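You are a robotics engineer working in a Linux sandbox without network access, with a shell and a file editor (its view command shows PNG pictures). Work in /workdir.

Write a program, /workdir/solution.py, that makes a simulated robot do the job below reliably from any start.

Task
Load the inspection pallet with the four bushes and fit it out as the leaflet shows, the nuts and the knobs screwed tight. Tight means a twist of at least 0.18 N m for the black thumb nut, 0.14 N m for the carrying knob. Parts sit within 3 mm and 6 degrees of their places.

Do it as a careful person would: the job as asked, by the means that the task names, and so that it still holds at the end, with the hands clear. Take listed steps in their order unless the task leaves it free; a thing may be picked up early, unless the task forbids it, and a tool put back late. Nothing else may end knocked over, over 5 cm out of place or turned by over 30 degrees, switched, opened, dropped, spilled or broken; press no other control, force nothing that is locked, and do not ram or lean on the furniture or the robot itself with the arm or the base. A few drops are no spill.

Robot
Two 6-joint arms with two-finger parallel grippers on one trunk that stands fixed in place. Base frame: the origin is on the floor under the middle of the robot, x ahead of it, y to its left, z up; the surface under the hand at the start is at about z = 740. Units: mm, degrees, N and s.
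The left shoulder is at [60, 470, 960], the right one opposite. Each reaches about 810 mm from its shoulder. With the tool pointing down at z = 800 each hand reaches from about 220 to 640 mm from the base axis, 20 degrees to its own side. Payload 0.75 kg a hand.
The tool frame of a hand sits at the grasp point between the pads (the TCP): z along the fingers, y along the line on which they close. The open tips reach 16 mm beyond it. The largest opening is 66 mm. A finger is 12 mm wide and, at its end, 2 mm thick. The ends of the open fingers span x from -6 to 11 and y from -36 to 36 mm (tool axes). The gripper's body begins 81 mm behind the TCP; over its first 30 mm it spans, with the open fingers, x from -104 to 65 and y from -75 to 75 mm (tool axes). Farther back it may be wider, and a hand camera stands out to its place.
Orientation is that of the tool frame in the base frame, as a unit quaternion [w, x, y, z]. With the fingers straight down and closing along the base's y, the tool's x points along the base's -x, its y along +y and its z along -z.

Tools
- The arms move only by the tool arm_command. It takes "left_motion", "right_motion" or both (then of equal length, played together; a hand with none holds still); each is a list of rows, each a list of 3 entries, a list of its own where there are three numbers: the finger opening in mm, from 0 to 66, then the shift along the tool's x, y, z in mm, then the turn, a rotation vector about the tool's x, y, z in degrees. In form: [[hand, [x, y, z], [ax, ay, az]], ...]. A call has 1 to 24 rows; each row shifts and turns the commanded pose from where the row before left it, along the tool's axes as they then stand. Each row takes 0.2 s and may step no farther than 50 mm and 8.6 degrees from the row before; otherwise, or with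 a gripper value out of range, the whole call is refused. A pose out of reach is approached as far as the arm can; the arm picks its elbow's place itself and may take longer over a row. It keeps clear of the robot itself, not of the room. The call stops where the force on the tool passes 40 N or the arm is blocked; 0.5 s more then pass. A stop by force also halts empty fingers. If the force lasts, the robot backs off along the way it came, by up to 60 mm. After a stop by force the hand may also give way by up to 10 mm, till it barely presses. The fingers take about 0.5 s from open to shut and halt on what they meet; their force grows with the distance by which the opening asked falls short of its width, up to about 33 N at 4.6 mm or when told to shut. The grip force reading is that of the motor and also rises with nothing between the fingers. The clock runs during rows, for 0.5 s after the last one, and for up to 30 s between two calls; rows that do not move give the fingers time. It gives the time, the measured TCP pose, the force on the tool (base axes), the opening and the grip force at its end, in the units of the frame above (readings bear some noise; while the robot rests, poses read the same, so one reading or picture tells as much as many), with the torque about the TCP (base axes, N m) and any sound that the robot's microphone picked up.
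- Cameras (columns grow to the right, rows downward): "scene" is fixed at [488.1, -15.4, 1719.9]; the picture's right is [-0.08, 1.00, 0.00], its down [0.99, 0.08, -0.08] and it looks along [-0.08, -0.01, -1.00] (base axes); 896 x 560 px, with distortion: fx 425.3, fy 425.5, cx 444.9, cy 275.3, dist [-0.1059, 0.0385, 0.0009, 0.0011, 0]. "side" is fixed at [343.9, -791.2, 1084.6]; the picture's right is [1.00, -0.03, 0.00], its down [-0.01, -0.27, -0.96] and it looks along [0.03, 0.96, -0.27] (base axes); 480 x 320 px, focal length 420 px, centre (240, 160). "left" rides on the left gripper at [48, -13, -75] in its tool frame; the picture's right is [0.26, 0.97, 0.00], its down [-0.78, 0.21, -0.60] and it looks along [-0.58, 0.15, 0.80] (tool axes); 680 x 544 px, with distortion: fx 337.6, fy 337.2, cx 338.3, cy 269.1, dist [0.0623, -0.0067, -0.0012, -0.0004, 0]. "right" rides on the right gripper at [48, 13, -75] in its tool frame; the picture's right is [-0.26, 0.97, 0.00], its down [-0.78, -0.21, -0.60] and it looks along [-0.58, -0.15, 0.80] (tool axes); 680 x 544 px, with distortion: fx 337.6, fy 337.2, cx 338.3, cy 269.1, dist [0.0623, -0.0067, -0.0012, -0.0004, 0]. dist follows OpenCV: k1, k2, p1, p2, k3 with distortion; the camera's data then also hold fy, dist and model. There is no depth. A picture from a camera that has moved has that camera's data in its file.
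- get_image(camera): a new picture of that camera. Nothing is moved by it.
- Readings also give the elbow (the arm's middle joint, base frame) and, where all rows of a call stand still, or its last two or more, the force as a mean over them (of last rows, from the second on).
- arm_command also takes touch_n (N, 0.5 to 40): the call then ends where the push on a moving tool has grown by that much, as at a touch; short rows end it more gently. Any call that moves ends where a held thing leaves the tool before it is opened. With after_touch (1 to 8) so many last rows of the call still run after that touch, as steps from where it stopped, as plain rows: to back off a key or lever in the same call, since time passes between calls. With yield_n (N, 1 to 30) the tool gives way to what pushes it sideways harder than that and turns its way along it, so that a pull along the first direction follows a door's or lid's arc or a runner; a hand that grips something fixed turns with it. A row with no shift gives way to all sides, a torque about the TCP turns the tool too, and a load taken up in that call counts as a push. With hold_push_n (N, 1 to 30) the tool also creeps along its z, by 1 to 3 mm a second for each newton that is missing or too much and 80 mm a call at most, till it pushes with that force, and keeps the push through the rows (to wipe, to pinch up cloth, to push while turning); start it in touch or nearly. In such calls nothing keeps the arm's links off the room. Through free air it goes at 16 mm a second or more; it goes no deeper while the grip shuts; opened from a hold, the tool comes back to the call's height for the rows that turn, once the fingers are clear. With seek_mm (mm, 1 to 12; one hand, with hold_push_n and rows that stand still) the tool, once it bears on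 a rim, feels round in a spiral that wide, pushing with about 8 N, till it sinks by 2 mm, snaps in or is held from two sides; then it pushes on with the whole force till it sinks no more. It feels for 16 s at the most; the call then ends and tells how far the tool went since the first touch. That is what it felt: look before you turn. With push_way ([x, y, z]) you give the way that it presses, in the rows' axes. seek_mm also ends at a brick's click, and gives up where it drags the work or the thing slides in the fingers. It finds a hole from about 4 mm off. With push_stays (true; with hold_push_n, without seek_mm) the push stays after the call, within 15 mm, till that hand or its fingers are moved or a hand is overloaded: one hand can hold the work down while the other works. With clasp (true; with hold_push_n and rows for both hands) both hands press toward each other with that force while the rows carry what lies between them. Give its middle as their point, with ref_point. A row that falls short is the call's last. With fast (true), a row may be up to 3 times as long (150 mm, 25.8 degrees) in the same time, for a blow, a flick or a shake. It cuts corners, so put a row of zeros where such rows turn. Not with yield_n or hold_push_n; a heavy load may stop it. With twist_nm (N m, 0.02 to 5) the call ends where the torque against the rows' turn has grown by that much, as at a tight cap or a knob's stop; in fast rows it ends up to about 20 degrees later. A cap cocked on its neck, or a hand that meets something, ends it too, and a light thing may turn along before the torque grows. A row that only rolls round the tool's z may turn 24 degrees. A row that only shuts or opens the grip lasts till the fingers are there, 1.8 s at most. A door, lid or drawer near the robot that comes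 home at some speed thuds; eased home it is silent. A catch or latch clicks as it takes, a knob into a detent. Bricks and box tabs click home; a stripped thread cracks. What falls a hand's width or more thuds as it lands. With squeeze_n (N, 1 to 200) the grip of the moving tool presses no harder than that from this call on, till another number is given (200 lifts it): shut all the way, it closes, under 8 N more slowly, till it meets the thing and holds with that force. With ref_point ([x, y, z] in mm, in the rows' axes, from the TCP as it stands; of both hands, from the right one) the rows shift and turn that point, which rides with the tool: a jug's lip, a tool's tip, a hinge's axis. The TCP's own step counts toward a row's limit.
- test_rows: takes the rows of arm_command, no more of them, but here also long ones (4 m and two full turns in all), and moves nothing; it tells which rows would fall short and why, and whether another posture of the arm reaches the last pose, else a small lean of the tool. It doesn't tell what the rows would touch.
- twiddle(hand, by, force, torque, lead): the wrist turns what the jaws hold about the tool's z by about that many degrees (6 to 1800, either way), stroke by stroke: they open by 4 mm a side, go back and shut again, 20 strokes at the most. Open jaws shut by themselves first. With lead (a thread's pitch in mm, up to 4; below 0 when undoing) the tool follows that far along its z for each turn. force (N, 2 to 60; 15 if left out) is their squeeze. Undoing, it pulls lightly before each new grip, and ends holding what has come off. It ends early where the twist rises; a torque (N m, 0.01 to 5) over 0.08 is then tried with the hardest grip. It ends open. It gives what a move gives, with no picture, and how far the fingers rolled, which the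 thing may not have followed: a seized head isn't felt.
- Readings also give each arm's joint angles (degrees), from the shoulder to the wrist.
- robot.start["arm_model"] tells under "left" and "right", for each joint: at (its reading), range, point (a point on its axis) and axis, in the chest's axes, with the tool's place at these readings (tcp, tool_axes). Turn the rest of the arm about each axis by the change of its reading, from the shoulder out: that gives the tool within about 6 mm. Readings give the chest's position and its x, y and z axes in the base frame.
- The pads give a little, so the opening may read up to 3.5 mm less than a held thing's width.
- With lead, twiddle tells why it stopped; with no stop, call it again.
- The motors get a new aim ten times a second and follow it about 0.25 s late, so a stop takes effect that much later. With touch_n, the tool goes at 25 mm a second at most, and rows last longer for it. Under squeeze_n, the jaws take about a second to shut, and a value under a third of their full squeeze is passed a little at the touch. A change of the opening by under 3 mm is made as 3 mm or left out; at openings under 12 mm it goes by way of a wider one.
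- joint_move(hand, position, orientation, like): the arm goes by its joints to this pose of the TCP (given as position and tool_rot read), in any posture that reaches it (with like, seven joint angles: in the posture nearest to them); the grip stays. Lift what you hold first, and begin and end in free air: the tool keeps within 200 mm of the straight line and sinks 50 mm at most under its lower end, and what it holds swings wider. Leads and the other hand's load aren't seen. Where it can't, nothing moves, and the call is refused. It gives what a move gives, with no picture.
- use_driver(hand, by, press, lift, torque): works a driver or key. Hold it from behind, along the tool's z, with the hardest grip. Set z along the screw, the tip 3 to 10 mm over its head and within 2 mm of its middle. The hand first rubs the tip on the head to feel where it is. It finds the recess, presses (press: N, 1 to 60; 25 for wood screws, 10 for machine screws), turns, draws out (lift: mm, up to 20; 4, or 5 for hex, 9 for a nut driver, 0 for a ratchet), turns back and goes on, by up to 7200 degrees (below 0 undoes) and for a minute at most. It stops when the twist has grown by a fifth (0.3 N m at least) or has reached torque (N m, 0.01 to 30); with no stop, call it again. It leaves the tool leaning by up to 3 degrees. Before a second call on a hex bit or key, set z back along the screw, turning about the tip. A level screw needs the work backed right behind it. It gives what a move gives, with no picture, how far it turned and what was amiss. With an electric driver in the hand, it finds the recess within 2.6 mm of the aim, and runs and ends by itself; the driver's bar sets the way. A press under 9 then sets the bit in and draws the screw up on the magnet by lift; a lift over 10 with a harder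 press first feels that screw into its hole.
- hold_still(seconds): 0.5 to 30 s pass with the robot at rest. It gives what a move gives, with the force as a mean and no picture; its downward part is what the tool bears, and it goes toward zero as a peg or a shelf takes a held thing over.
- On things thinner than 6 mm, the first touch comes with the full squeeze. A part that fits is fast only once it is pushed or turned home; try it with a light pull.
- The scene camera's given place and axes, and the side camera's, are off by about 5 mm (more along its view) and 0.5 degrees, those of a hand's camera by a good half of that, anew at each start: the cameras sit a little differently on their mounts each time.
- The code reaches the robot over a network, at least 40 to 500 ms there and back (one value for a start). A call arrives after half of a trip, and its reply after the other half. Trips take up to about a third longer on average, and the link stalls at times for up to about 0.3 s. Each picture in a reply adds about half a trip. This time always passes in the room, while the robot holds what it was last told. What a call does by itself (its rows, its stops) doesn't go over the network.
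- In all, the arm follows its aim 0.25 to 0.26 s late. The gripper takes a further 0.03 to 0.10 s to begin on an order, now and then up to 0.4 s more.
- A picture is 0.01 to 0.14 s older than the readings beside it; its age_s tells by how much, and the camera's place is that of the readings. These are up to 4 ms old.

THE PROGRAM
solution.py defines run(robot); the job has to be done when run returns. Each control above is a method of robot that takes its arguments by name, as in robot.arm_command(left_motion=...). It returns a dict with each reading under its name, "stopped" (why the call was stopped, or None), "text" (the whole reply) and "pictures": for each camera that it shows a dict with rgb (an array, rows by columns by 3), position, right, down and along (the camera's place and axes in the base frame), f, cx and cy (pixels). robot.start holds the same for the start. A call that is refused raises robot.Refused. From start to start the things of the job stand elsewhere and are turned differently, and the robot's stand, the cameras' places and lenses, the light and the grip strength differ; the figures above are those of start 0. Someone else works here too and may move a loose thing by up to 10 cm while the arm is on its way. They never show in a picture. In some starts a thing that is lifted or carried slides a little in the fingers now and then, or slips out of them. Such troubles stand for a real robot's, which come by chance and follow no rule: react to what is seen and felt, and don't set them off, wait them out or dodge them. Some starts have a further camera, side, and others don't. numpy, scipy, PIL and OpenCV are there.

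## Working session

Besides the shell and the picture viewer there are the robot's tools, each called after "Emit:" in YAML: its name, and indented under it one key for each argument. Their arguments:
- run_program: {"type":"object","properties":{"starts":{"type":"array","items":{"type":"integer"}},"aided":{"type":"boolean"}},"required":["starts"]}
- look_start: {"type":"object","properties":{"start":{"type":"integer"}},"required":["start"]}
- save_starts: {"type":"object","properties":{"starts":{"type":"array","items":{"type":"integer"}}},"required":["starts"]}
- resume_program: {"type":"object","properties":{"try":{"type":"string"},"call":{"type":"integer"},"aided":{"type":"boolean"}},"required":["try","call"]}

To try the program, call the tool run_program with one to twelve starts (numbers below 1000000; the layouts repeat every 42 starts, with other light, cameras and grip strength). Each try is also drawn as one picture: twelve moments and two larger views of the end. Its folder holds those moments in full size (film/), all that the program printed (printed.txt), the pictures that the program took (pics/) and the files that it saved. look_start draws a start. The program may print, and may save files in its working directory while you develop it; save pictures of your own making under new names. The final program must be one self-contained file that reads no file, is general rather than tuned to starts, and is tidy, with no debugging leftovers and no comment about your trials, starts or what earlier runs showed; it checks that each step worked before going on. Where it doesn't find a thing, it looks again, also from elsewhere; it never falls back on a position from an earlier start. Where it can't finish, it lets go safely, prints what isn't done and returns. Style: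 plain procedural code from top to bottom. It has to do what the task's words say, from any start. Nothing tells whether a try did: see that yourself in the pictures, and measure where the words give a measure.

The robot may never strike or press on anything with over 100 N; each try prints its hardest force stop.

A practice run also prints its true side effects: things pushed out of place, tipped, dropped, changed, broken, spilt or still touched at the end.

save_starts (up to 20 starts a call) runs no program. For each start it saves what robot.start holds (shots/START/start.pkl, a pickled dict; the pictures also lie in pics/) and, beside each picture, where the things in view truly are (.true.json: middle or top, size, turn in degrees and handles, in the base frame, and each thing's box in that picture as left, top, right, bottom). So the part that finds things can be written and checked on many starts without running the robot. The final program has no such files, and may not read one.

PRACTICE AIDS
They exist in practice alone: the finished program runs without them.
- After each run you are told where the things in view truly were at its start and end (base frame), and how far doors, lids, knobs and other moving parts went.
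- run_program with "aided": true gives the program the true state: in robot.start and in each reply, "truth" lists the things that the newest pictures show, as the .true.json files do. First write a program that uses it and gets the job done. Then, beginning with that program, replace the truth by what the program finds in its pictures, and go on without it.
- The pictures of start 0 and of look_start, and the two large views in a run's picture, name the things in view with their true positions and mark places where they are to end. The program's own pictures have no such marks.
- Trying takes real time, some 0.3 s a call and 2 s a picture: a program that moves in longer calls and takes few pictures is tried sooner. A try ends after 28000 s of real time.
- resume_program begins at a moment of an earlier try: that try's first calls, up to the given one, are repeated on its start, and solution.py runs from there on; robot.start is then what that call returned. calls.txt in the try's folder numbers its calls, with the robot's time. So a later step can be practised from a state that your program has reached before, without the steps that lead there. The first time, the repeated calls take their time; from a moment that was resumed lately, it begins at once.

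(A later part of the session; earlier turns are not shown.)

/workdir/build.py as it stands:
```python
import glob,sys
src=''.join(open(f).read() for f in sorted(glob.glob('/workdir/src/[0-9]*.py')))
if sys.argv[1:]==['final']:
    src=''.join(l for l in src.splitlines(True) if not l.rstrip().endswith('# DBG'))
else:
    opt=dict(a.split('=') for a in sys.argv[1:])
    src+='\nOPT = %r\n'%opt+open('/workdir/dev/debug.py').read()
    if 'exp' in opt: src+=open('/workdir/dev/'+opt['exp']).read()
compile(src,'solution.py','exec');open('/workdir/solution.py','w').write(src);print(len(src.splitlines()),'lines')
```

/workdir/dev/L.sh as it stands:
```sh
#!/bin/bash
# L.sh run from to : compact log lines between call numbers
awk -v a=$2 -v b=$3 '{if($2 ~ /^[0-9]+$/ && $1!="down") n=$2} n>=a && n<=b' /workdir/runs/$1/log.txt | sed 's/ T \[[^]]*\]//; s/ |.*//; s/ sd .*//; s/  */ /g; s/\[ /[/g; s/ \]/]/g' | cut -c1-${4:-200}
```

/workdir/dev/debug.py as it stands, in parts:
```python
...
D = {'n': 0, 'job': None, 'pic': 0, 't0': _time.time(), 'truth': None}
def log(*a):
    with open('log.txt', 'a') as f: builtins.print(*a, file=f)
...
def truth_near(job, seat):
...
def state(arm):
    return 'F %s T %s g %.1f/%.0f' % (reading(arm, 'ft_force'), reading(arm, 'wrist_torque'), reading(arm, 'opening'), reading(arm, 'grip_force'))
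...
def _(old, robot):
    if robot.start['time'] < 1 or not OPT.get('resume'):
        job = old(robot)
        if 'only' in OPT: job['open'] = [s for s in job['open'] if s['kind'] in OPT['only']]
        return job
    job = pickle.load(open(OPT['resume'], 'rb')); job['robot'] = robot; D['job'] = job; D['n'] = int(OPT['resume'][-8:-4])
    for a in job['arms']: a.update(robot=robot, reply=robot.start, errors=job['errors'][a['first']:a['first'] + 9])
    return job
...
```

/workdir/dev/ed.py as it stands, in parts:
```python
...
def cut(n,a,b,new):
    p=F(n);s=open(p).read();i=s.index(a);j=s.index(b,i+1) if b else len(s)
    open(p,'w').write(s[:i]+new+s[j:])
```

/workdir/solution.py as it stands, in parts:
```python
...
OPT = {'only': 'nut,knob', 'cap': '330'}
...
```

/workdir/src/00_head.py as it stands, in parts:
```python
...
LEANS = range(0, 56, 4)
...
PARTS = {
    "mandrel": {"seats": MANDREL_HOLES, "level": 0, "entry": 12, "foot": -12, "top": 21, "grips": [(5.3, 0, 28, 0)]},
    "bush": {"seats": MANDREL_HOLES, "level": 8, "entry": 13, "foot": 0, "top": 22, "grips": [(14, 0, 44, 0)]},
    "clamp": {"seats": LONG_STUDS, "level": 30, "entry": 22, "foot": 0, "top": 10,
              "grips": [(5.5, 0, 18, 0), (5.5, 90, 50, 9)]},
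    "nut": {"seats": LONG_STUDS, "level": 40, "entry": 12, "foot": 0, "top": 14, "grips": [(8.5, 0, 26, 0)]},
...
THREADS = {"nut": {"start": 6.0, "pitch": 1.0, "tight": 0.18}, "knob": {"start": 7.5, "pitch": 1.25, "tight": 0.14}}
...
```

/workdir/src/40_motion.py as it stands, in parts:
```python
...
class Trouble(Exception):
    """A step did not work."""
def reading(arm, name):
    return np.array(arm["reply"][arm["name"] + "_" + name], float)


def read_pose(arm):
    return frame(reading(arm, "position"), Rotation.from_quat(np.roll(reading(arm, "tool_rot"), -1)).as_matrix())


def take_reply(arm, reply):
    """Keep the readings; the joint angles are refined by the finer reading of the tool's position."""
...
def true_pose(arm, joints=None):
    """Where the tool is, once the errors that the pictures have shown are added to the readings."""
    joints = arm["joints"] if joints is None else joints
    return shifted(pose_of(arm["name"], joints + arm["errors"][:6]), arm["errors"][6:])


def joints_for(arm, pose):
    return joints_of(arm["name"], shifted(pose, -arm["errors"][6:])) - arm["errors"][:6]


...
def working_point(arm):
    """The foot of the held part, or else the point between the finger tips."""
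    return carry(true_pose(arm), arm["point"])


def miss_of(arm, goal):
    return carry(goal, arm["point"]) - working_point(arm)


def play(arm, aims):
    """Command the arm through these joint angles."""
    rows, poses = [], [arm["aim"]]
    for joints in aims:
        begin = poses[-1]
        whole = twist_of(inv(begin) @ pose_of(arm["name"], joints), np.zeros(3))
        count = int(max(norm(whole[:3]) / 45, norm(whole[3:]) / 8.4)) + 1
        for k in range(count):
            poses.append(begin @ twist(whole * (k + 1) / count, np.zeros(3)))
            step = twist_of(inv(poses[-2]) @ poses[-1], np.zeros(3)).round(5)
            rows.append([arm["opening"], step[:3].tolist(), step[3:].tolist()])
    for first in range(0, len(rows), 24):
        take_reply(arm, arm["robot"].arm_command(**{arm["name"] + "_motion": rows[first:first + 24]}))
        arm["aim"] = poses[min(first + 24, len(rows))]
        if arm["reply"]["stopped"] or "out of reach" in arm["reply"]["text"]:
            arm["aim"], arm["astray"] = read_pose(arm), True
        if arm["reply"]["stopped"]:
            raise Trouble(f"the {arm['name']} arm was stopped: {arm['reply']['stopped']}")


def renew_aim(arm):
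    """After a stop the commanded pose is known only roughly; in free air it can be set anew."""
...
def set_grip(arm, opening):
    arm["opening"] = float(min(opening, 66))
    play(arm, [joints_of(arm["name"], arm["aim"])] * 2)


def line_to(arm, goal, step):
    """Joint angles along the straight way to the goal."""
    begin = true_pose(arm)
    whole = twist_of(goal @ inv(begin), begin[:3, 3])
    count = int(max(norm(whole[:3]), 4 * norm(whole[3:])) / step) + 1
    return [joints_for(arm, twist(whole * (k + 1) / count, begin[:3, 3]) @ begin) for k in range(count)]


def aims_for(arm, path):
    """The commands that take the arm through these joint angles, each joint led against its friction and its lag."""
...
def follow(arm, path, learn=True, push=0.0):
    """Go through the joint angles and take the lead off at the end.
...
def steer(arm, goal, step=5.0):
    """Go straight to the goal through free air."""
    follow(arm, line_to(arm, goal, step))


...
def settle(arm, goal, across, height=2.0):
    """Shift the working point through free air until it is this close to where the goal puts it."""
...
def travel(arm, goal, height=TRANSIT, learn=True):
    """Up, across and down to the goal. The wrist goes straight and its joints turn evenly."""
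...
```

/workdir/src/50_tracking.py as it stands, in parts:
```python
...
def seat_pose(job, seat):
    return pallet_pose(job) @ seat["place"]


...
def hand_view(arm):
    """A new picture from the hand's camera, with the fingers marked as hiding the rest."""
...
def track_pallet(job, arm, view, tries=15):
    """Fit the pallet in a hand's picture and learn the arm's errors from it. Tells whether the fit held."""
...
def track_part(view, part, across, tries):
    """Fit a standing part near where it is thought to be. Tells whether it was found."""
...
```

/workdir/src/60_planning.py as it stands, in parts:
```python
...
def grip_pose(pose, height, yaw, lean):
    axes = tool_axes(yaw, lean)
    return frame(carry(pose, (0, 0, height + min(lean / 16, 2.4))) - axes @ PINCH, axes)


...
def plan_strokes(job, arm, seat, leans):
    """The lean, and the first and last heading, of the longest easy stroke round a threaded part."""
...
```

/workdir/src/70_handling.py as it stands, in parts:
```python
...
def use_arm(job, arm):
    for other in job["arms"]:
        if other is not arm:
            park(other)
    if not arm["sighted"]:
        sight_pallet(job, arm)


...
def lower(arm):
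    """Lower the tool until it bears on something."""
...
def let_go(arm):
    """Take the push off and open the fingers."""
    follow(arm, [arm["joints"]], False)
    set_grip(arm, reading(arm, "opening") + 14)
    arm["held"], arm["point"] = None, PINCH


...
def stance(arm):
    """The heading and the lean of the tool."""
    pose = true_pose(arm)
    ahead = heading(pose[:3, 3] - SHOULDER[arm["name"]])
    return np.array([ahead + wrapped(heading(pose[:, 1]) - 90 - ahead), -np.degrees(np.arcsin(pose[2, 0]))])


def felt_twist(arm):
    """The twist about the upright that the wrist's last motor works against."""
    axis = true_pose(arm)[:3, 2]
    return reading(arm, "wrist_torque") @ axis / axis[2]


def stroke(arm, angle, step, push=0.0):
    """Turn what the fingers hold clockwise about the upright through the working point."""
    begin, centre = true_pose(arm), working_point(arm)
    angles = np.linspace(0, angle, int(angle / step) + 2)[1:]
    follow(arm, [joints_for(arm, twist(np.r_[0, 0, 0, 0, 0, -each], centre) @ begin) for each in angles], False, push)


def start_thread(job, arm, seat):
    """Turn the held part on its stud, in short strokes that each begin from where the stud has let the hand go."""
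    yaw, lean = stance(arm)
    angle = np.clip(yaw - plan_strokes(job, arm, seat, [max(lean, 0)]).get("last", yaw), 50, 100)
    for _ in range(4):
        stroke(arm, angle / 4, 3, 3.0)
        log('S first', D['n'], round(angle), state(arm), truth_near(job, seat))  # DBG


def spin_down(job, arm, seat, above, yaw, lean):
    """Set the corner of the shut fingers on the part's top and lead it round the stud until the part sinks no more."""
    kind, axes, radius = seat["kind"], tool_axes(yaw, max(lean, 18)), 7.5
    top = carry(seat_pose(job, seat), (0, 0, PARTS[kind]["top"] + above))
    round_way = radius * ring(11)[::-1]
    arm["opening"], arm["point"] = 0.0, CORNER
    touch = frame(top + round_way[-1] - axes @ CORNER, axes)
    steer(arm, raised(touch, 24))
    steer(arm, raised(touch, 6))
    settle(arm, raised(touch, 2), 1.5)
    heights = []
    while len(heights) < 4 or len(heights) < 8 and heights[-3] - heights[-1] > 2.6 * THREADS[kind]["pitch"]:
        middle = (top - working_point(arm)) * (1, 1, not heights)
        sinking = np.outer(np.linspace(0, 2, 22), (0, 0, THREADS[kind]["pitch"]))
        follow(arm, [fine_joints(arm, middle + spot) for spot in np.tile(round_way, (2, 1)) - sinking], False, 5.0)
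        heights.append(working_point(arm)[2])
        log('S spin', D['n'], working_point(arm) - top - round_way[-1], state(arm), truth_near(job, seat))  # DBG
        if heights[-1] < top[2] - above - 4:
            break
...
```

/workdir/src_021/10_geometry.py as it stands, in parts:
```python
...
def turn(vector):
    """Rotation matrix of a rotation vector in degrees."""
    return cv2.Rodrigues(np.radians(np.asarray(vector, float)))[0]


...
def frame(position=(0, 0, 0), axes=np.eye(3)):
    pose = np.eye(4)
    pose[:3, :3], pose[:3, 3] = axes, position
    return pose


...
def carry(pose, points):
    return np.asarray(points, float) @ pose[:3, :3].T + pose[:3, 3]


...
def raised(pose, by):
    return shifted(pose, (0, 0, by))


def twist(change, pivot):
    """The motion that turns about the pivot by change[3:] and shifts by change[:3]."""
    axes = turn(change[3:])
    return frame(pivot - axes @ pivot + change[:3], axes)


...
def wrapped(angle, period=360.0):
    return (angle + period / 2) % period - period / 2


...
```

```bash
cd /workdir; cat dev/ed.py; cp -r src src_022; python3 - <<'E'
import re
p='src/70_handling.py'; s=open(p).read()
i=s.index('def felt_twist')
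s=s[:i]+'''def felt_twist(arm):
    """The twist about the upright that the wrist's last motor works against."""
    axis = true_pose(arm)[:3, 2]
    return reading(arm, "wrist_torque") @ axis / axis[2]


def stroke_path(arm, angle, step):
    """Joint angles that turn what the fingers hold clockwise about the upright through the working point."""
    begin, centre = true_pose(arm), working_point(arm)
    angles = np.linspace(0, angle, int(angle / step) + 2)[1:]
    return [joints_for(arm, twist(np.r_[0, 0, 0, 0, 0, -each], centre) @ begin) for each in angles]


def start_thread(job, arm, seat):
    """Turn the held part on its stud, in short strokes that each begin from where the stud has let the hand go."""
    yaw, lean = stance(arm)
    angle = np.clip(yaw - plan_strokes(job, arm, seat, [max(lean, 0)]).get("last", yaw), 50, 100)
    for _ in range(4):
        follow(arm, stroke_path(arm, angle / 4, 3), False, 3.0)
        log('S first', D['n'], round(angle), state(arm), truth_near(job, seat))  # DBG
    seat["turned"] = angle


def regrip(job, arm, seat, goal):
    """Swing the open fingers back round a threaded part to this heading and lean, look, and grip it again."""
    kind = seat["kind"]
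    height, _, width, _ = PARTS[kind]["grips"][0]
    above = max(THREADS[kind]["start"] - THREADS[kind]["pitch"] * seat["turned"] / 360, 0)
    part = {"kind": kind, "pose": raised(seat_pose(job, seat), above)}
    way = np.linspace(stance(arm), goal, int(np.abs(goal - stance(arm)).max() / (8 - goal[1] / 12)) + 2)
    follow(arm, [joints_for(arm, grip_pose(part["pose"], height + 5, *each)) for each in way])
    view = hand_view(arm)
    track_pallet(job, arm, view)
    part["pose"] = raised(seat_pose(job, seat), above)
    track_part(view, part, 1.5, 6)
    log('S regrip', D['n'], 'above %.1f' % above, (inv(seat_pose(job, seat)) @ part['pose'])[:3, 3])  # DBG
    settle(arm, grip_pose(part["pose"], height, *goal), 1.2)
    set_grip(arm, 0)
    if not -4.5 < reading(arm, "opening") - width < 2:
        raise Trouble(f"the fingers did not close on the {kind}")


def screw_down(job, seat):
    """Run a threaded part down its stud, stroke by stroke, and turn on until the fingers slip on it."""
    kind, thread = seat["kind"], THREADS[seat["kind"]]
    plan = min((plan_strokes(job, arm, seat, LEANS) for arm in job["arms"]), key=cost_of)
    if not plan["cost"]:
        raise Trouble(f"there is no room to turn the {kind}")
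    arm, lean, sweep = plan["arm"], plan["lean"], plan["first"] - plan["last"]
    height, _, width, _ = PARTS[kind]["grips"][0]
    log('S strokes', arm['name'], lean, sweep)  # DBG
    use_arm(job, arm)
    arm["opening"] = width + 14
    travel(arm, grip_pose(seat_pose(job, seat), height + 30, plan["first"], lean), 850)
    track_pallet(job, arm, hand_view(arm))
    pieces = int(sweep / max(110 - 4 * lean, 30)) + 1
    while seat["turned"] < 360 * thread["start"] / thread["pitch"] - 100:
        regrip(job, arm, seat, (plan["first"], lean))
        for _ in range(pieces):
            before = stance(arm)[0]
            follow(arm, stroke_path(arm, sweep / pieces, max(8 - lean / 5, 3)), False)
            seat["turned"] += wrapped(before - stance(arm)[0])
            log('S run', D['n'], round(seat["turned"]), 'tw %.2f' % felt_twist(arm), state(arm), truth_near(job, seat))  # DBG
            if seat["turned"] > 360 * thread["start"] / thread["pitch"] - 100:
                break
        let_go(arm)
    for limit in (0.15, 0.15, 0.2, 0.2, 0.25, 0.3, 0.35, 0.4, 0.5, 0.6):
        for again in range(8):
            regrip(job, arm, seat, (min(plan["first"], (plan["first"] + plan["last"]) / 2 + 30), lean))
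            before = stance(arm)[0]
            play(arm, aims_for(arm, stroke_path(arm, min(sweep, 60), 3)), twist_nm=limit)
            seat["turned"] += wrapped(before - stance(arm)[0])
            stopped = arm["reply"]["stopped"]
            log('S tight', D['n'], limit, stopped, round(seat["turned"]), 'tw %.2f' % felt_twist(arm), state(arm), truth_near(job, seat))  # DBG
            log('S  at', arm['joints'], read_pose(arm)[:3, 3], arm['droop'])  # DBG
            set_grip(arm, width + 14)
            log('S  op', arm['joints'], read_pose(arm)[:3, 3])  # DBG
            if arm["astray"]:
                goal = raised(true_pose(arm), 40)
                follow(arm, line_to(arm, goal, 6), False)
                log('S  up', miss_of(arm, goal), arm['joints'] - joints_for(arm, goal))  # DBG
                renew_aim(arm)
                log('S  re', miss_of(arm, goal), arm['joints'] - joints_for(arm, goal), arm['astray'])  # DBG
                D['bad'] = 0  # DBG
            if seat["turned"] > 2300 or stopped and seat["turned"] > 2130:
                break
    seat["tight"] = True
'''
open(p,'w').write(s)
p='src/40_motion.py'; s=open(p).read()
s=s.replace('def play(arm, aims):','def play(arm, aims, **limits):').replace('rows[first:first + 24]}))','rows[first:first + 24]}, **limits))').replace('''        if arm["reply"]["stopped"]:
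            raise''','''        if arm["reply"]["stopped"] and not limits:
            raise''')
open(p,'w').write(s)
p='dev/debug.py'; s=open(p).read()
s=s.replace("if s['kind'] in OPT['only']]","if s['kind'] in OPT['only']][::int(OPT.get('every', 1))]")
open(p,'w').write(s)
E
python3 build.py only=nut,knob every=2 cap=800
```

```text
import glob
def F(n): return glob.glob(f'/workdir/src/{n}*.py')[0] if n[0].isdigit() else '/workdir/dev/'+n
def rep(n,*pairs):
    p=F(n);s=open(p).read()
    for a,b in zip(pairs[::2],pairs[1::2]):
        assert a in s,('missing',a)
        s=s.replace(a,b)
    open(p,'w').write(s)
def cut(n,a,b,new):
    p=F(n);s=open(p).read();i=s.index(a);j=s.index(b,i+1) if b else len(s)
    open(p,'w').write(s[:i]+new+s[j:])
1418 lines
```

Emit:
run_program:
  starts: [2,35,14]
  aided: true

```text
start 2: the program ran to its end; ended at 939 s after 433 calls; force stops 0; side effects: none; picture: runs/023_start2/film.png
truly, at the start (base frame, mm): inspection pallet middle [452.0, -228.0, 777.0], turned -88.0 degrees; blue mandrel middle [358.0, -396.0, 764.0], turned 90.0 degrees; turned bush middle [313.0, -208.0, 751.0], turned -64.0 degrees; blue mandrel middle [358.0, -450.0, 764.0], turned 90.0 degrees; turned bush middle [314.0, -119.0, 751.0], turned -17.0 degrees; blue mandrel middle [412.0, -396.0, 764.0], turned 90.0 degrees; turned bush middle [503.0, -64.0, 751.0], turned 93.0 degrees; blue mandrel middle [412.0, -450.0, 764.0], turned 90.0 degrees; turned bush middle [470.0, 22.0, 751.0], turned -118.0 degrees; datum ball middle [466.0, -396.0, 771.0], turned 90.0 degrees; datum ball middle [466.0, -450.0, 771.0], turned 90.0 degrees; datum ball middle [520.0, -396.0, 771.0], turned 90.0 degrees; bridge clamp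 middle [309.0, 30.0, 745.0], turned 60.0 degrees; bridge clamp middle [353.0, -41.0, 745.0], turned -139.0 degrees; black thumb nut middle [417.0, -56.0, 747.0], turned -21.0 degrees; carrying knob middle [372.0, -536.0, 760.0], turned -126.0 degrees
truly, at the end (base frame, mm): inspection pallet middle [450.0, -229.0, 777.0], turned -87.0 degrees; blue mandrel middle [358.0, -396.0, 764.0], turned 90.0 degrees; turned bush middle [313.0, -208.0, 751.0], turned -64.0 degrees; blue mandrel middle [358.0, -450.0, 764.0], turned 90.0 degrees; turned bush middle [314.0, -119.0, 751.0], turned -17.0 degrees; blue mandrel middle [412.0, -396.0, 764.0], turned 90.0 degrees; turned bush middle [503.0, -64.0, 751.0], turned 93.0 degrees; blue mandrel middle [412.0, -450.0, 764.0], turned 90.0 degrees; turned bush middle [470.0, 22.0, 751.0], turned -118.0 degrees; datum ball middle [466.0, -396.0, 771.0], turned 90.0 degrees; datum ball middle [466.0, -450.0, 771.0], turned 90.0 degrees; datum ball middle [520.0, -396.0, 771.0], turned 90.0 degrees; bridge clamp middle [309.0, 30.0, 745.0], turned 60.0 degrees; bridge clamp middle [353.0, -41.0, 745.0], turned -139.0 degrees; black thumb nut middle [448.0, -187.0, 808.0], turned -13.0 degrees; carrying knob middle [445.0, -128.0, 781.0], turned -73.0 degrees

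start 35: the program ran to its end; ended at 831 s after 417 calls; force stops 0; side effects: none; picture: runs/023_start35/film.png
truly, at the start (base frame, mm): inspection pallet middle [459.0, -215.0, 777.0], turned -90.0 degrees; blue mandrel middle [344.0, -411.0, 764.0], turned 89.0 degrees; turned bush middle [371.0, -18.0, 751.0], turned -64.0 degrees; blue mandrel middle [343.0, -465.0, 764.0], turned 89.0 degrees; turned bush middle [484.0, 14.0, 751.0], turned 64.0 degrees; blue mandrel middle [398.0, -412.0, 764.0], turned 89.0 degrees; turned bush middle [472.0, -59.0, 751.0], turned 7.0 degrees; blue mandrel middle [397.0, -466.0, 764.0], turned 89.0 degrees; turned bush middle [279.0, -38.0, 751.0], turned 4.0 degrees; datum ball middle [452.0, -413.0, 771.0], turned 89.0 degrees; datum ball middle [451.0, -467.0, 771.0], turned 89.0 degrees; datum ball middle [505.0, -414.0, 771.0], turned 89.0 degrees; bridge clamp middle [316.0, -118.0, 745.0], turned 68.0 degrees; bridge clamp middle [558.0, -49.0, 745.0], turned 173.0 degrees; black thumb nut middle [349.0, -323.0, 747.0], turned -102.0 degrees; carrying knob middle [351.0, -273.0, 760.0], turned -92.0 degrees
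truly, at the end (base frame, mm): inspection pallet middle [451.0, -218.0, 777.0], turned -86.0 degrees; blue mandrel middle [344.0, -411.0, 764.0], turned 89.0 degrees; turned bush middle [371.0, -18.0, 751.0], turned -64.0 degrees; blue mandrel middle [343.0, -465.0, 764.0], turned 89.0 degrees; turned bush middle [484.0, 14.0, 751.0], turned 64.0 degrees; blue mandrel middle [398.0, -412.0, 764.0], turned 89.0 degrees; turned bush middle [472.0, -59.0, 751.0], turned 7.0 degrees; blue mandrel middle [397.0, -466.0, 764.0], turned 89.0 degrees; turned bush middle [279.0, -38.0, 751.0], turned 4.0 degrees; datum ball middle [452.0, -413.0, 771.0], turned 89.0 degrees; datum ball middle [451.0, -467.0, 771.0], turned 89.0 degrees; datum ball middle [505.0, -414.0, 771.0], turned 89.0 degrees; bridge clamp middle [316.0, -118.0, 745.0], turned 68.0 degrees; bridge clamp middle [558.0, -49.0, 745.0], turned 173.0 degrees; black thumb nut middle [349.0, -323.0, 747.0], turned -102.0 degrees; carrying knob middle [351.0, -273.0, 760.0], turned -92.0 degrees

start 14: the program ran to its end; ended at 927 s after 407 calls; force stops 0; side effects: none; picture: runs/023_start14/film.png
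truly, at the start (base frame, mm): inspection pallet middle [462.0, 78.0, 777.0], turned -84.0 degrees; blue mandrel middle [358.0, -96.0, 764.0], turned 90.0 degrees; turned bush middle [320.0, 315.0, 751.0], turned -111.0 degrees; blue mandrel middle [358.0, -150.0, 764.0], turned 90.0 degrees; turned bush middle [484.0, 315.0, 751.0], turned -94.0 degrees; blue mandrel middle [412.0, -96.0, 764.0], turned 90.0 degrees; turned bush middle [455.0, 247.0, 751.0], turned 16.0 degrees; blue mandrel middle [412.0, -150.0, 764.0], turned 90.0 degrees; turned bush middle [561.0, 298.0, 751.0], turned 179.0 degrees; datum ball middle [466.0, -96.0, 771.0], turned 90.0 degrees; datum ball middle [466.0, -150.0, 771.0], turned 90.0 degrees; datum ball middle [520.0, -96.0, 771.0], turned 90.0 degrees; bridge clamp middle [303.0, -68.0, 745.0], turned 4.0 degrees; bridge clamp middle [301.0, 222.0, 745.0], turned -60.0 degrees; black thumb nut middle [277.0, 90.0, 747.0], turned -112.0 degrees; carrying knob middle [358.0, -222.0, 760.0], turned 50.0 degrees
truly, at the end (base frame, mm): inspection pallet middle [461.0, 79.0, 777.0], turned -83.0 degrees; blue mandrel middle [358.0, -96.0, 764.0], turned 90.0 degrees; turned bush middle [320.0, 315.0, 751.0], turned -111.0 degrees; blue mandrel middle [358.0, -150.0, 764.0], turned 90.0 degrees; turned bush middle [484.0, 315.0, 751.0], turned -94.0 degrees; blue mandrel middle [412.0, -96.0, 764.0], turned 90.0 degrees; turned bush middle [455.0, 247.0, 751.0], turned 16.0 degrees; blue mandrel middle [412.0, -150.0, 764.0], turned 90.0 degrees; turned bush middle [561.0, 298.0, 751.0], turned 179.0 degrees; datum ball middle [466.0, -96.0, 771.0], turned 90.0 degrees; datum ball middle [466.0, -150.0, 771.0], turned 90.0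 degrees; datum ball middle [520.0, -96.0, 771.0], turned 90.0 degrees; bridge clamp middle [303.0, -68.0, 745.0], turned 4.0 degrees; bridge clamp middle [301.0, 222.0, 745.0], turned -60.0 degrees; black thumb nut middle [456.0, 121.0, 808.0], turned -56.0 degrees; carrying knob middle [358.0, -222.0, 760.0], turned 50.0 degrees
```

```bash
cd /workdir; for s in 2 35; do echo == $s; grep -h 'S strokes\|S tight\|TROUB' runs/023_start$s/log.txt | sed 's/F \[.*T \[[^]]*\]//' | cut -c1-190; done; grep -h '   !' runs/023_start2/log.txt | head -3 | cut -c1-400
```

```text
== 2
S strokes right 0 295.0
S tight 128 0.15 None 2125 tw 0.00  g 24.6/20 TRUE [-0.  -0.5  0. ] yaw 121 tilt 0 pal 452 -229 -88
S tight 135 0.15 None 2184 tw 0.20  g 25.1/20 TRUE [-0.  -0.5  0. ] yaw 85 tilt 0 pal 452 -229 -88
S tight 141 0.15 None 2243 tw 0.17  g 25.0/20 TRUE [-0.   0.5  0. ] yaw 85 tilt 0 pal 451 -229 -88
S tight 148 0.15 None 2302 tw 0.15  g 25.1/20 TRUE [-0.  -0.5  0. ] yaw 85 tilt 0 pal 452 -229 -88
S tight 154 0.15 None 2360 tw 0.14  g 25.1/20 TRUE [-0.   0.5  0. ] yaw 85 tilt 0 pal 451 -229 -88
S tight 160 0.2 None 2419 tw 0.20  g 25.0/20 TRUE [-0.   0.5  0. ] yaw 85 tilt 0 pal 451 -229 -88
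S tight 167 0.2 None 2478 tw 0.19  g 25.0/20 TRUE [-0.  -0.5  0. ] yaw 85 tilt 0 pal 451 -229 -88
S tight 173 0.25 None 2537 tw 0.17  g 25.0/20 TRUE [-0.  -0.5  0. ] yaw 84 tilt 0 pal 451 -229 -88
S tight 179 0.3 None 2596 tw 0.17  g 25.0/20 TRUE [-0.  -0.5  0. ] yaw 84 tilt 0 pal 451 -229 -88
S tight 185 0.35 None 2653 tw 0.45  g 22.8/19 TRUE [-0.  -0.5  0. ] yaw 75 tilt 0 pal 452 -228 -88
S tight 191 0.4 None 2712 tw 0.15  g 24.8/20 TRUE [-0.  -0.5  0. ] yaw 75 tilt 0 pal 452 -228 -88
S tight 197 0.5 None 2771 tw 0.18  g 24.8/19 TRUE [-0.  -0.5  0. ] yaw 75 tilt 0 pal 452 -228 -88
S tight 203 0.6 None 2830 tw 0.23  g 24.8/20 TRUE [-0.  -0.5  0. ] yaw 75 tilt 0 pal 452 -228 -88
S strokes right 0 295.0
S tight 334 0.15 None 2122 tw -0.01  g 26.6/20 TRUE [-1.1  0.3  0. ] yaw 72 tilt 0 pal 450 -229 -87
S tight 340 0.15 stopped in row 19 (right hand): the torque grew by the amount asked; the commanded pose is now the measured one 2172 tw -0.03  g 26.6/20 TRUE [-1.1  0.3  0. ] yaw 23 tilt 0 
S tight 354 0.15 stopped in row 3 (right hand): the torque grew by the amount asked; the commanded pose is now the measured one 2176 tw -0.30  g 26.6/20 TRUE [-1.1  0.3  0. ] yaw 20 tilt 0 p
S tight 363 0.2 stopped in row 3 (right hand): the torque grew by the amount asked; the commanded pose is now the measured one 2179 tw -0.16  g 26.6/20 TRUE [-1.1  0.3  0. ] yaw 17 tilt 0 pa
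S tight 372 0.2 stopped in row 3 (right hand): the torque grew by the amount asked; the commanded pose is now the measured one 2183 tw -0.16  g 26.6/20 TRUE [-1.1  0.3  0. ] yaw 14 tilt 0 pa
S tight 381 0.25 stopped in row 3 (right hand): the torque grew by the amount asked; the commanded pose is now the measured one 2185 tw -0.22  g 26.6/20 TRUE [-1.1  0.3  0. ] yaw 14 tilt 0 p
S tight 390 0.3 stopped in row 3 (right hand): the torque grew by the amount asked; the commanded pose is now the measured one 2188 tw -0.24  g 26.6/20 TRUE [-1.1  0.3  0. ] yaw 14 tilt 0 pa
S tight 399 0.35 None 2246 tw 0.32  g 26.5/20 TRUE [-1.1  0.3  0. ] yaw 14 tilt 0 pal 450 -229 -87
S tight 405 0.35 stopped in row 10 (right hand): the torque grew by the amount asked; the commanded pose is now the measured one 2271 tw -0.14  g 26.5/20 TRUE [-1.1  0.3  0. ] yaw 14 tilt 0 
S tight 414 0.4 None 2329 tw 0.29  g 26.5/20 TRUE [-1.1  0.3  0. ] yaw 14 tilt 0 pal 450 -229 -87
S tight 421 0.5 None 2387 tw 0.28  g 26.5/20 TRUE [-1.1  0.3  0. ] yaw 14 tilt 0 pal 450 -229 -87
S tight 429 0.6 None 2446 tw 0.18  g 26.6/20 TRUE [-1.1  0.3  0. ] yaw 14 tilt 0 pal 450 -229 -87
== 35
S strokes right 0 295.0
S tight 127 0.15 None 2122 tw 0.08  g 24.6/33  pal 457 -216 -89
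S tight 133 0.15 stopped in row 13 (right hand): the torque grew by the amount asked; the commanded pose is now the measured one 2156 tw -0.07  g 24.9/33  pal 457 -216 -89
S tight 145 0.15 stopped in row 3 (right hand): the torque grew by the amount asked; the commanded pose is now the measured one 2161 tw -0.23  g 24.9/33  pal 457 -216 -89
S tight 153 0.2 stopped in row 12 (right hand): the torque grew by the amount asked; the commanded pose is now the measured one 2189 tw -0.16  g 24.6/33  pal 457 -216 -89
S tight 160 0.2 stopped in row 6 (right hand): the torque grew by the amount asked; the commanded pose is now the measured one 2203 tw -0.18  g 24.4/33  pal 456 -216 -89
S tight 169 0.25 None 2261 tw 0.24  g 24.6/33  pal 456 -216 -89
S tight 176 0.25 stopped in row 12 (right hand): the torque grew by the amount asked; the commanded pose is now the measured one 2292 tw -0.07  g 24.4/33  pal 457 -216 -89
S tight 184 0.3 None 2351 tw 0.22  g 24.6/33  pal 457 -216 -89
S tight 190 0.35 None 2409 tw 0.27  g 24.6/33  pal 456 -216 -89
S tight 199 0.4 None 2467 tw 0.23  g 24.6/34  pal 456 -216 -89
S tight 205 0.5 None 2526 tw 0.20  g 24.6/33  pal 456 -216 -89
S tight 211 0.6 None 2585 tw 0.20  g 24.6/33  pal 456 -216 -89
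S strokes right 0 295.0
S tight 323 0.15 None 2121 tw 0.08  g 26.3/33  pal 452 -219 -86
S tight 331 0.15 stopped in row 17 (right hand): the torque grew by the amount asked; the commanded pose is now the measured one 2167 tw -0.00  g 26.3/33  pal 452 -219 -86
S tight 340 0.15 stopped in row 3 (right hand): the torque grew by the amount asked; the commanded pose is now the measured one 2172 tw -0.22  g 26.3/32  pal 452 -219 -86
S tight 350 0.2 stopped in row 4 (right hand): the torque grew by the amount asked; the commanded pose is now the measured one 2179 tw -0.09  g 26.3/33  pal 452 -219 -86
S tight 358 0.2 stopped in row 3 (right hand): the torque grew by the amount asked; the commanded pose is now the measured one 2182 tw -0.24  g 26.3/32  pal 452 -219 -86
S tight 367 0.25 stopped in row 4 (right hand): the torque grew by the amount asked; the commanded pose is now the measured one 2189 tw -0.05  g 26.3/33  pal 451 -219 -86
S tight 375 0.3 stopped in row 5 (right hand): the torque grew by the amount asked; the commanded pose is now the measured one 2198 tw -0.05  g 26.3/33  pal 451 -219 -86
S tight 383 0.35 stopped in row 6 (right hand): the torque grew by the amount asked; the commanded pose is now the measured one 2209 tw -0.06  g 26.3/33  pal 451 -219 -86
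S tight 392 0.4 stopped in row 6 (right hand): the torque grew by the amount asked; the commanded pose is now the measured one 2222 tw -0.02  g 26.3/33  pal 451 -218 -86
S tight 400 0.5 None 2279 tw 0.44  g 26.3/33  pal 451 -218 -86
S tight 407 0.5 None 2336 tw 0.41  g 26.3/32  pal 451 -218 -86
S tight 413 0.6 None 2393 tw 0.46  g 26.3/33  pal 451 -218 -86
   ! 340 arm_command stopped in row 19 (right hand): the torque grew by the amount asked; the commanded pose is now the measured one ['stopped in row 19 (right hand): the torque grew by the amount asked; the commanded pose is now the measured one']
   ! 354 arm_command stopped in row 3 (right hand): the torque grew by the amount asked; the commanded pose is now the measured one ['stopped in row 3 (right hand): the torque grew by the amount asked; the commanded pose is now the measured one']
   ! 363 arm_command stopped in row 3 (right hand): the torque grew by the amount asked; the commanded pose is now the measured one ['stopped in row 3 (right hand): the torque grew by the amount asked; the commanded pose is now the measured one']
```

```bash
cd /workdir; bash dev/L.sh 023_start2 173 191 230 | grep -v 'fit \|S  ' ; cat dev/tw.py
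```

```text
 grip 174 40 F [-2.9 -1.9 2.1] g 40.0/0
S op [34.87 35.38 83.97 2.29 60.75 31.7] [452.7 -187.9 823.5]
 go 175 r [451.5 -187.6 814.5] miss [1.21 0.33 1.64] rot 0.3 F [3.5 2.8 -0.3] g 40.0/0
 pallet True moved [0.26 0.03 0.08 -0.02 0. -0.] point [-41.46 -1.2 51.94]
 part nut True [451.4 -187.38 800.66] on pallet [-41.96 -0.01 39.66]
S regrip 176 above 0.0 [-0.01 -0.04 -0.34]
 go 177 r [451.4 -187.4 809.2] miss [-0.84 -0.59 -1.59] rot 0.1 F [2.4 1.9 -0.6] g 40.0/0
 grip 178 0 F [2.3 3.2 1.5] g 24.8/20
S tight 179 0.3 None 2596 tw 0.17 F [-5.3 -2.7 0.5] g 25.0/20 TRUE [-0. -0.5 0.] yaw 84 tilt 0 pal 451 -229 -88
S at [35.02 35.17 84.1 2.01 60.71 30.5] [452.3 -187.6 824.7] [0.2 1.05 -0.92 0.02 0.33 0.3]
 grip 180 40 F [-2.9 -1.7 1.7] g 40.0/0
S op [34.97 35.18 84.08 1.99 60.69 31.7] [452.7 -188. 824.6]
 go 181 r [451.4 -187.3 814.5] miss [0.91 -0.11 -0.85] rot 0.2 F [-2.2 -1.4 0.1] g 40.0/0
 pallet True moved [0.14 -0.11 0.27 -0. 0.02 -0.] point [-42.02 -1.01 54.62]
 part nut True [451.51 -187.22 800.61] on pallet [-41.93 0.02 39.61]
S regrip 182 above 0.0 [0.02 -0.07 -0.39]
 go 183 r [451.4 -187.3 809.2] miss [0.71 0.41 0.82] rot 0.2 F [0.2 -0.5 -0.9] g 40.0/0
 grip 184 0 F [-0.4 0.1 0.1] g 24.8/20
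S tight 185 0.35 None 2653 tw 0.45 F [-12.8 -8.5 12.2] g 22.8/19 TRUE [-0. -0.5 0.] yaw 75 tilt 0 pal 452 -228 -88
S at [35.58 34.9 85.26 2.29 61.17 29.1] [442.5 -187.8 821.7] [0.22 1.04 -0.9 0.02 0.39 0.3]
 grip 186 40 F [-6. -4.4 0.4] g 39.8/0
S op [34.9 35.25 84.76 1.9 60.05 32.] [451.5 -189.9 820.9]
 go 187 r [451.5 -187.1 814.5] miss [-0.82 -0.84 -1.] rot 0.2 F [3.2 2.7 -0.8] g 39.8/0
 pallet True moved [0.56 -0.51 -0.23 -0.04 -0.02 0.3] point [-42.25 0.34 54.27]
 part nut True [451.92 -186.68 800.48] on pallet [-42.03 0.11 39.48]
S regrip 188 above 0.0 [0.11 0.03 -0.52]
 go 189 r [451.9 -186.7 809.] miss [0.1 0.01 -0.6] rot 0.2 F [1.3 1.2 0.4] g 39.8/0
 grip 190 0 F [1.3 1. 0.] g 24.8/20
S tight 191 0.4 None 2712 tw 0.15 F [-1.9 -2.4 0.9] g 24.8/20 TRUE [-0. -0.5 0.] yaw 75 tilt 0 pal 452 -228 -88
S at [35.22 35.25 84.2 1.71 60.28 30.9] [452.4 -186.7 823.5] [0.23 1.03 -0.97 0.02 0.45 0.35]
import re,sys
for r in sys.argv[1:]:
    out=[];kind=''
    for l in open(f'/workdir/runs/{r}/log.txt'):
        y=re.search(r'(-?[\d.]+) *\] yaw (\S+)',l); y='%s@%s'%(y[2],y[1].rstrip('.')) if y and float(y[1])>-5 else ''
        if 'PLAN' in l[:5]: kind=l.split()[2]; out.append('\n%s %s'%(r,kind)) if kind=='nut' else 0
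        if kind!='nut' or not y: continue
        if l.startswith('S put'): out.append('put '+y)
        if l.startswith('S run'): out.append('%d:%s'%(round(100*float(re.search(r'tw (\S+)',l)[1])),y))
        if l.startswith('S tight'): out.append('t%d:%s'%(round(100*sum(map(float,re.search(r'\[(.*?)\]',l)[1].split()))/3),y))
    print(' '.join(out))
```

```bash
cd /workdir; python3 dev/tw.py 021_start1 021_start13 021_start6 021_start2 021_start14 2>&1 | cut -c1-900
```

```text
021_start1 nut 
021_start1 nut put -74@6 0:118@5 -5:42@5 0:-30@5 3:-105@5 -2:-179@5 2:108@4 1:36@4 -1:-39@4 1:-107@4 2:178@4 -1:104@3 -3:29@3 0:-41@3 4:-115@3 -6:171@2 -1:95@2 -1:21@2 -2:-54@2 -3:-129@2 -2:156@1 -8:86@1 0:11@1 -2:-64@1 -1:-139@1 -7:146@0 -3:72@0 -3:-2@0 -1:-75@0 11:-124@0 t8:-125@0 t9:-127@0 t10:-128@0 t9:-130@0 t7:-131@0 t10:-132@0 t6:-132@0 t8:-133@0 t10:-135@0 t9:-135@0 t8:-137@0 t9:-137@0

021_start13 nut put 27@6 0:116@5 0:17@5 0:-81@5 0:-178@4 -2:83@4 -4:-15@4 8:-113@3 -1:143@3 3:44@3 3:-54@3 -4:-153@2 0:108@2 8:11@2 -2:-87@2 -8:174@1 6:77@1 -3:-22@1 -4:-120@0 9:142@0 -8:40@0 8:-23@0 t9:-25@0 t11:-26@0 t21:-28@0 t14:-29@0 t13:-30@0 t9:-31@0 t8:-32@0 t13:-33@0 t14:-34@0 t7:-34@0 t16:-35@0 t20:-36@0 
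021_start13 nut

021_start6 nut 
021_start6 nut put -122@6 -13:46@5 -3:-52@5 -7:-163@5 -6:83@4 -9:-34@4 -5:-148@4 -4:96@3 -1:-21@3 1:-135@3 -2:109@2 -9:-8@2 -4:-122@2 -11:123@2 0:7@1 -8:-109@1 1:136@1 -2:26@0 -7:-84@0 25:-170@0 t18:-173@0 t10:-174@0 t7:-176@0 t14:-178@0 t10:-179@0 t9:-180@0 t0:179@0 t9:178@0 t20:176@0 t5:175@0 t9:175@0 t16:174@0

021_start2 nut put 74@6 
021_start2 nut put -96@5 put -96@5 put -105@5 put -105@5 put -103@5 put -103@5 put -103@5 put -102@5 put -105@5

021_start14 nut put 20@6 
021_start14 nut
```

```bash
cd /workdir; for s in 2 14; do grep -h 'S put\|S first\|S run\|S tight\|TROUB' runs/023_start$s/log.txt | sed 's/F \[.*T \[[^]]*\]//; s/stopped in row.*one/STOP/; s/ tilt.*//' | cut -c1-110 | awk 'NR<=7 || (NR>22 && NR<42)'; done
```

```text
S put 41 nut [0. 0. 0.] above 4.0 TRUE [-0.   0.5  6. ] yaw 74
S first 42 100  g 24.8/20 TRUE [-0.   0.5  6. ] yaw 50
S first 43 100  g 24.8/20 TRUE [-0.   0.5  6. ] yaw 25
S first 44 100  g 24.8/20 TRUE [-0.   0.5  6. ] yaw 0
S first 45 100  g 24.8/20 TRUE [-0.   0.5  6. ] yaw -25
S run 58 198 tw -0.03  g 24.8/20 TRUE [-0.   0.5  5. ] yaw -122
S run 59 297 tw -0.01  g 24.8/20 TRUE [-0.   0.5  5. ] yaw 140
S run 110 1869 tw -0.04  g 25.1/20 TRUE [-0.  -0.5  1. ] yaw 15
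S run 119 1967 tw 0.01  g 24.6/20 TRUE [-0.  -0.5  0. ] yaw -83
S run 120 2065 tw 0.04  g 24.8/20 TRUE [-0.  -0.5  0. ] yaw -179
S tight 128 0.15 None 2125 tw 0.00  g 24.6/20 TRUE [-0.  -0.5  0. ] yaw 121
S tight 135 0.15 None 2184 tw 0.20  g 25.1/20 TRUE [-0.  -0.5  0. ] yaw 85
S tight 141 0.15 None 2243 tw 0.17  g 25.0/20 TRUE [-0.   0.5  0. ] yaw 85
S tight 148 0.15 None 2302 tw 0.15  g 25.1/20 TRUE [-0.  -0.5  0. ] yaw 85
S tight 154 0.15 None 2360 tw 0.14  g 25.1/20 TRUE [-0.   0.5  0. ] yaw 85
S tight 160 0.2 None 2419 tw 0.20  g 25.0/20 TRUE [-0.   0.5  0. ] yaw 85
S tight 167 0.2 None 2478 tw 0.19  g 25.0/20 TRUE [-0.  -0.5  0. ] yaw 85
S tight 173 0.25 None 2537 tw 0.17  g 25.0/20 TRUE [-0.  -0.5  0. ] yaw 84
S tight 179 0.3 None 2596 tw 0.17  g 25.0/20 TRUE [-0.  -0.5  0. ] yaw 84
S tight 185 0.35 None 2653 tw 0.45  g 22.8/19 TRUE [-0.  -0.5  0. ] yaw 75
S tight 191 0.4 None 2712 tw 0.15  g 24.8/20 TRUE [-0.  -0.5  0. ] yaw 75
S tight 197 0.5 None 2771 tw 0.18  g 24.8/19 TRUE [-0.  -0.5  0. ] yaw 75
S tight 203 0.6 None 2830 tw 0.23  g 24.8/20 TRUE [-0.  -0.5  0. ] yaw 75
S put 238 knob [0. 0. 0.] above 7.6 TRUE [-1.1  1.3  8. ] yaw 27
S first 239 100  g 26.6/20 TRUE [-1.1 -0.5  8. ] yaw 3
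S first 240 100  g 26.8/20 TRUE [-1.1 -0.5  7. ] yaw -21
S put 43 nut [0. 0. 0.] above 4.0 TRUE [-0.2  0.4  6. ] yaw 20
S first 44 100  g 25.0/22 TRUE [-0.2  0.4  6. ] yaw -4
S first 45 100  g 25.0/22 TRUE [-0.2  0.4  6. ] yaw -29
S first 46 100  g 25.0/22 TRUE [-0.2  0.4  6. ] yaw -54
S first 47 100  g 25.0/22 TRUE [-0.2  0.4  6. ] yaw -79
S run 59 198 tw -0.01  g 25.0/22 TRUE [-0.2  0.4  5. ] yaw -177
S run 60 296 tw 0.02  g 25.0/22 TRUE [-0.2  0.4  5. ] yaw 86
S run 112 1868 tw -0.02  g 24.8/21 TRUE [-0.2  0.4  1. ] yaw -41
S run 120 1966 tw 0.03  g 25.0/22 TRUE [-0.2  0.4  0. ] yaw -139
S run 121 2065 tw -0.01  g 25.0/22 TRUE [-0.2  0.4  0. ] yaw 122
S tight 129 0.15 None 2125 tw 0.01  g 25.0/23 TRUE [-0.2  0.4  0. ] yaw 62
S tight 135 0.15 None 2184 tw 0.15  g 24.8/22 TRUE [-0.2  0.4  0. ] yaw 32
S tight 141 0.15 STOP 2195 tw -0.15  g 24.8/22 TRUE [-0.2  0.4  0. ] yaw 32
S tight 151 0.15 STOP 2222 tw -0.03  g 24.8/22 TRUE [-0.2  0.4  0. ] yaw 31
S tight 159 0.2 None 2281 tw 0.17  g 24.8/22 TRUE [-0.2  0.4  0. ] yaw 30
S tight 165 0.2 None 2341 tw 0.09  g 24.8/22 TRUE [-0.2  0.4  0. ] yaw 30
S tight 171 0.2 None 2400 tw 0.16  g 25.0/22 TRUE [-0.2  0.4  0. ] yaw 27
S tight 177 0.25 None 2459 tw 0.20  g 25.0/22 TRUE [-0.2  0.4  0. ] yaw 27
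S tight 183 0.3 None 2518 tw 0.15  g 25.0/22 TRUE [-0.2  0.4  0. ] yaw 27
S tight 189 0.35 None 2577 tw 0.16  g 25.0/22 TRUE [-0.2  0.4  0. ] yaw 27
S tight 195 0.4 None 2637 tw 0.12  g 25.0/22 TRUE [-0.2  0.4  0. ] yaw 27
S tight 201 0.5 None 2695 tw 0.17  g 25.0/22 TRUE [0.8 0.3 0. ] yaw 27
S tight 207 0.6 None 2755 tw 0.15  g 25.0/22 TRUE [0.8 0.3 0. ] yaw 27
S put 234 knob [0. 0. 0.] above 7.3  pal 462 78 -84
S first 235 100  g 26.7/22  pal 462 78 -84
S first 236 100  g 26.7/21  pal 462 78 -84
```

```bash
cd /workdir; for d in runs/021* runs/020*; do echo -n "$d "; awk '/^  go|^  push/{h=$3} /^  grip/ && $3==0 {split($NF,a,"/"); if (a[2]>m[h]) m[h]=a[2]} END{for(k in m) printf "%s:%s ",k,m[k]; print ""}' $d/log.txt; done
python3 - <<'E'
import sys; sys.path.insert(0,'dev')
from ed import *
cut('70','    for limit in (0.15',None,'''    tighten(job, arm, seat, plan)
    seat["tight"] = True
''')
E
cat > dev/x_torque.py <<'E'

def tighten(job, arm, seat, plan):
    mid = (plan['first'] + plan['last']) / 2
    across = job['errors'][20] + 90
    across = mid + wrapped(across - mid, 180)
    name = arm['name']
    def at(h, yaw, lean, dx=0):
        return grip_pose(seat_pose(job, seat), h, yaw, lean) @ frame((dx, 0, 0))
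    def grab(h, yaw, lean, dx=0, close=True):
        way = np.linspace(stance(arm), (yaw, lean), int(np.abs((yaw, lean) - stance(arm)).max() / 7) + 2)
        follow(arm, [joints_for(arm, at(14, *way[0]))] + [joints_for(arm, at(14, *e)) for e in way])
        track_pallet(job, arm, hand_view(arm))
        steer(arm, at(h + 2, yaw, lean, dx)); settle(arm, at(h, yaw, lean, dx), 1.0, 0.9)
        if close: set_grip(arm, 0)
    def say(tag):
        D['bad'] = 0
        log('S X', D['n'], tag, 'tw %.2f' % felt_twist(arm), carry(inv(seat_pose(job, seat)), working_point(arm)).round(1), state(arm), truth_near(job, seat))
    def roll(angle, step):
        n = int(np.ceil(abs(angle) / step))
        take_reply(arm, job['robot'].arm_command(**{name + '_motion': [[arm['opening'], [0, 0, 0], [0, 0, angle / n]]] * n}))
        arm['aim'] = arm['aim'] @ frame(axes=turn((0, 0, angle)))
    def back():
        begin, centre = true_pose(arm), working_point(arm)
        follow(arm, [joints_for(arm, twist(np.r_[0, 0, 0, 0, 0, e], centre) @ begin) for e in np.arange(5, 31, 5)], False)
    for k in range(7):
        grab(8.5, across + 30, 0); play(arm, aims_for(arm, stroke_path(arm, 60, 3))); say('plain'); let_go(arm)
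    for h, dx, lean, step in [(8.5, 0, 0, 3), (6, 0, 0, 3), (4.5, 0, 0, 3), (11, 0, 0, 3), (14, 0, 0, 3), (8.5, 3.5, 0, 3), (8.5, -3.5, 0, 3), (8.5, 0, 0, 8), (8.5, 3, 0, 24), (8.5, 0, 0, 1),
                              (8.5, 0, 16, 3), (8.5, 0, 32, 3), (5, 3, 0, 3), (5, -3, 0, 3)]:
        try:
            grab(h, across, lean, dx); back(); say('  back')
            if step > 9: roll(72, step)
            else: play(arm, aims_for(arm, stroke_path(arm, 66, step)))
            say(str((h, dx, lean, step))); let_go(arm)
        except Trouble as t: log('S X trouble', t); let_go(arm)
    # deep, astride the clamp
    for h in (0, -4):
        grab(8.5, across, 0); back(); let_go(arm)
        for k in range(3):
            grab(h, across + 10, 0); play(arm, aims_for(arm, stroke_path(arm, 20, 2))); say('deep %d' % h); let_go(arm); steer(arm, raised(true_pose(arm), 14 - h))
    # twiddle
    grab(8.5, across, 0); back(); let_go(arm)
    grab(8, across, 0, 3)
    take_reply(arm, job['robot'].twiddle(hand=name, by=120, force=60, torque=0.3, lead=1.0)); say('twiddle')
    arm['aim'], arm['astray'], arm['opening'] = read_pose(arm), True, 40
    follow(arm, line_to(arm, raised(true_pose(arm), 30), 6), False); renew_aim(arm)
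    # press on the top
    grab(8.5, across, 0); back(); let_go(arm)
    for push in (15, 25):
        steer(arm, at(30, across + 30, 0)); set_grip(arm, 18); track_pallet(job, arm, hand_view(arm))
        settle(arm, at(19, across + 30, 0), 0.6, 1.0); lower(arm)
        follow(arm, [arm['joints']] * 3, False, push / 2); say('pressed')
        follow(arm, [arm['joints']] * 3 + stroke_path(arm, 54, 3), False, push); say('top %d' % push)
        follow(arm, line_to(arm, raised(true_pose(arm), 14), 4), False)
E
python3 build.py only=mandrel,bush,clamp,nut every=2 cap=800 exp=x_torque.py
```

```text
runs/021_start1 l:34 r:34 
runs/021_start13 l:32 r:33 
runs/021_start14 l:22 r:22 
runs/021_start17 l:32 r:32 
runs/021_start2 r:20 
runs/021_start35 r:34 
runs/021_start37 l:23 r:24 
runs/021_start6 l:33 r:34 
runs/020_start13 l:26 r:33 
runs/020_start14 r:23 
runs/020_start25 r:34 
runs/020_start35 r:34 
runs/020_start44 
runs/020_start6 
1452 lines
```

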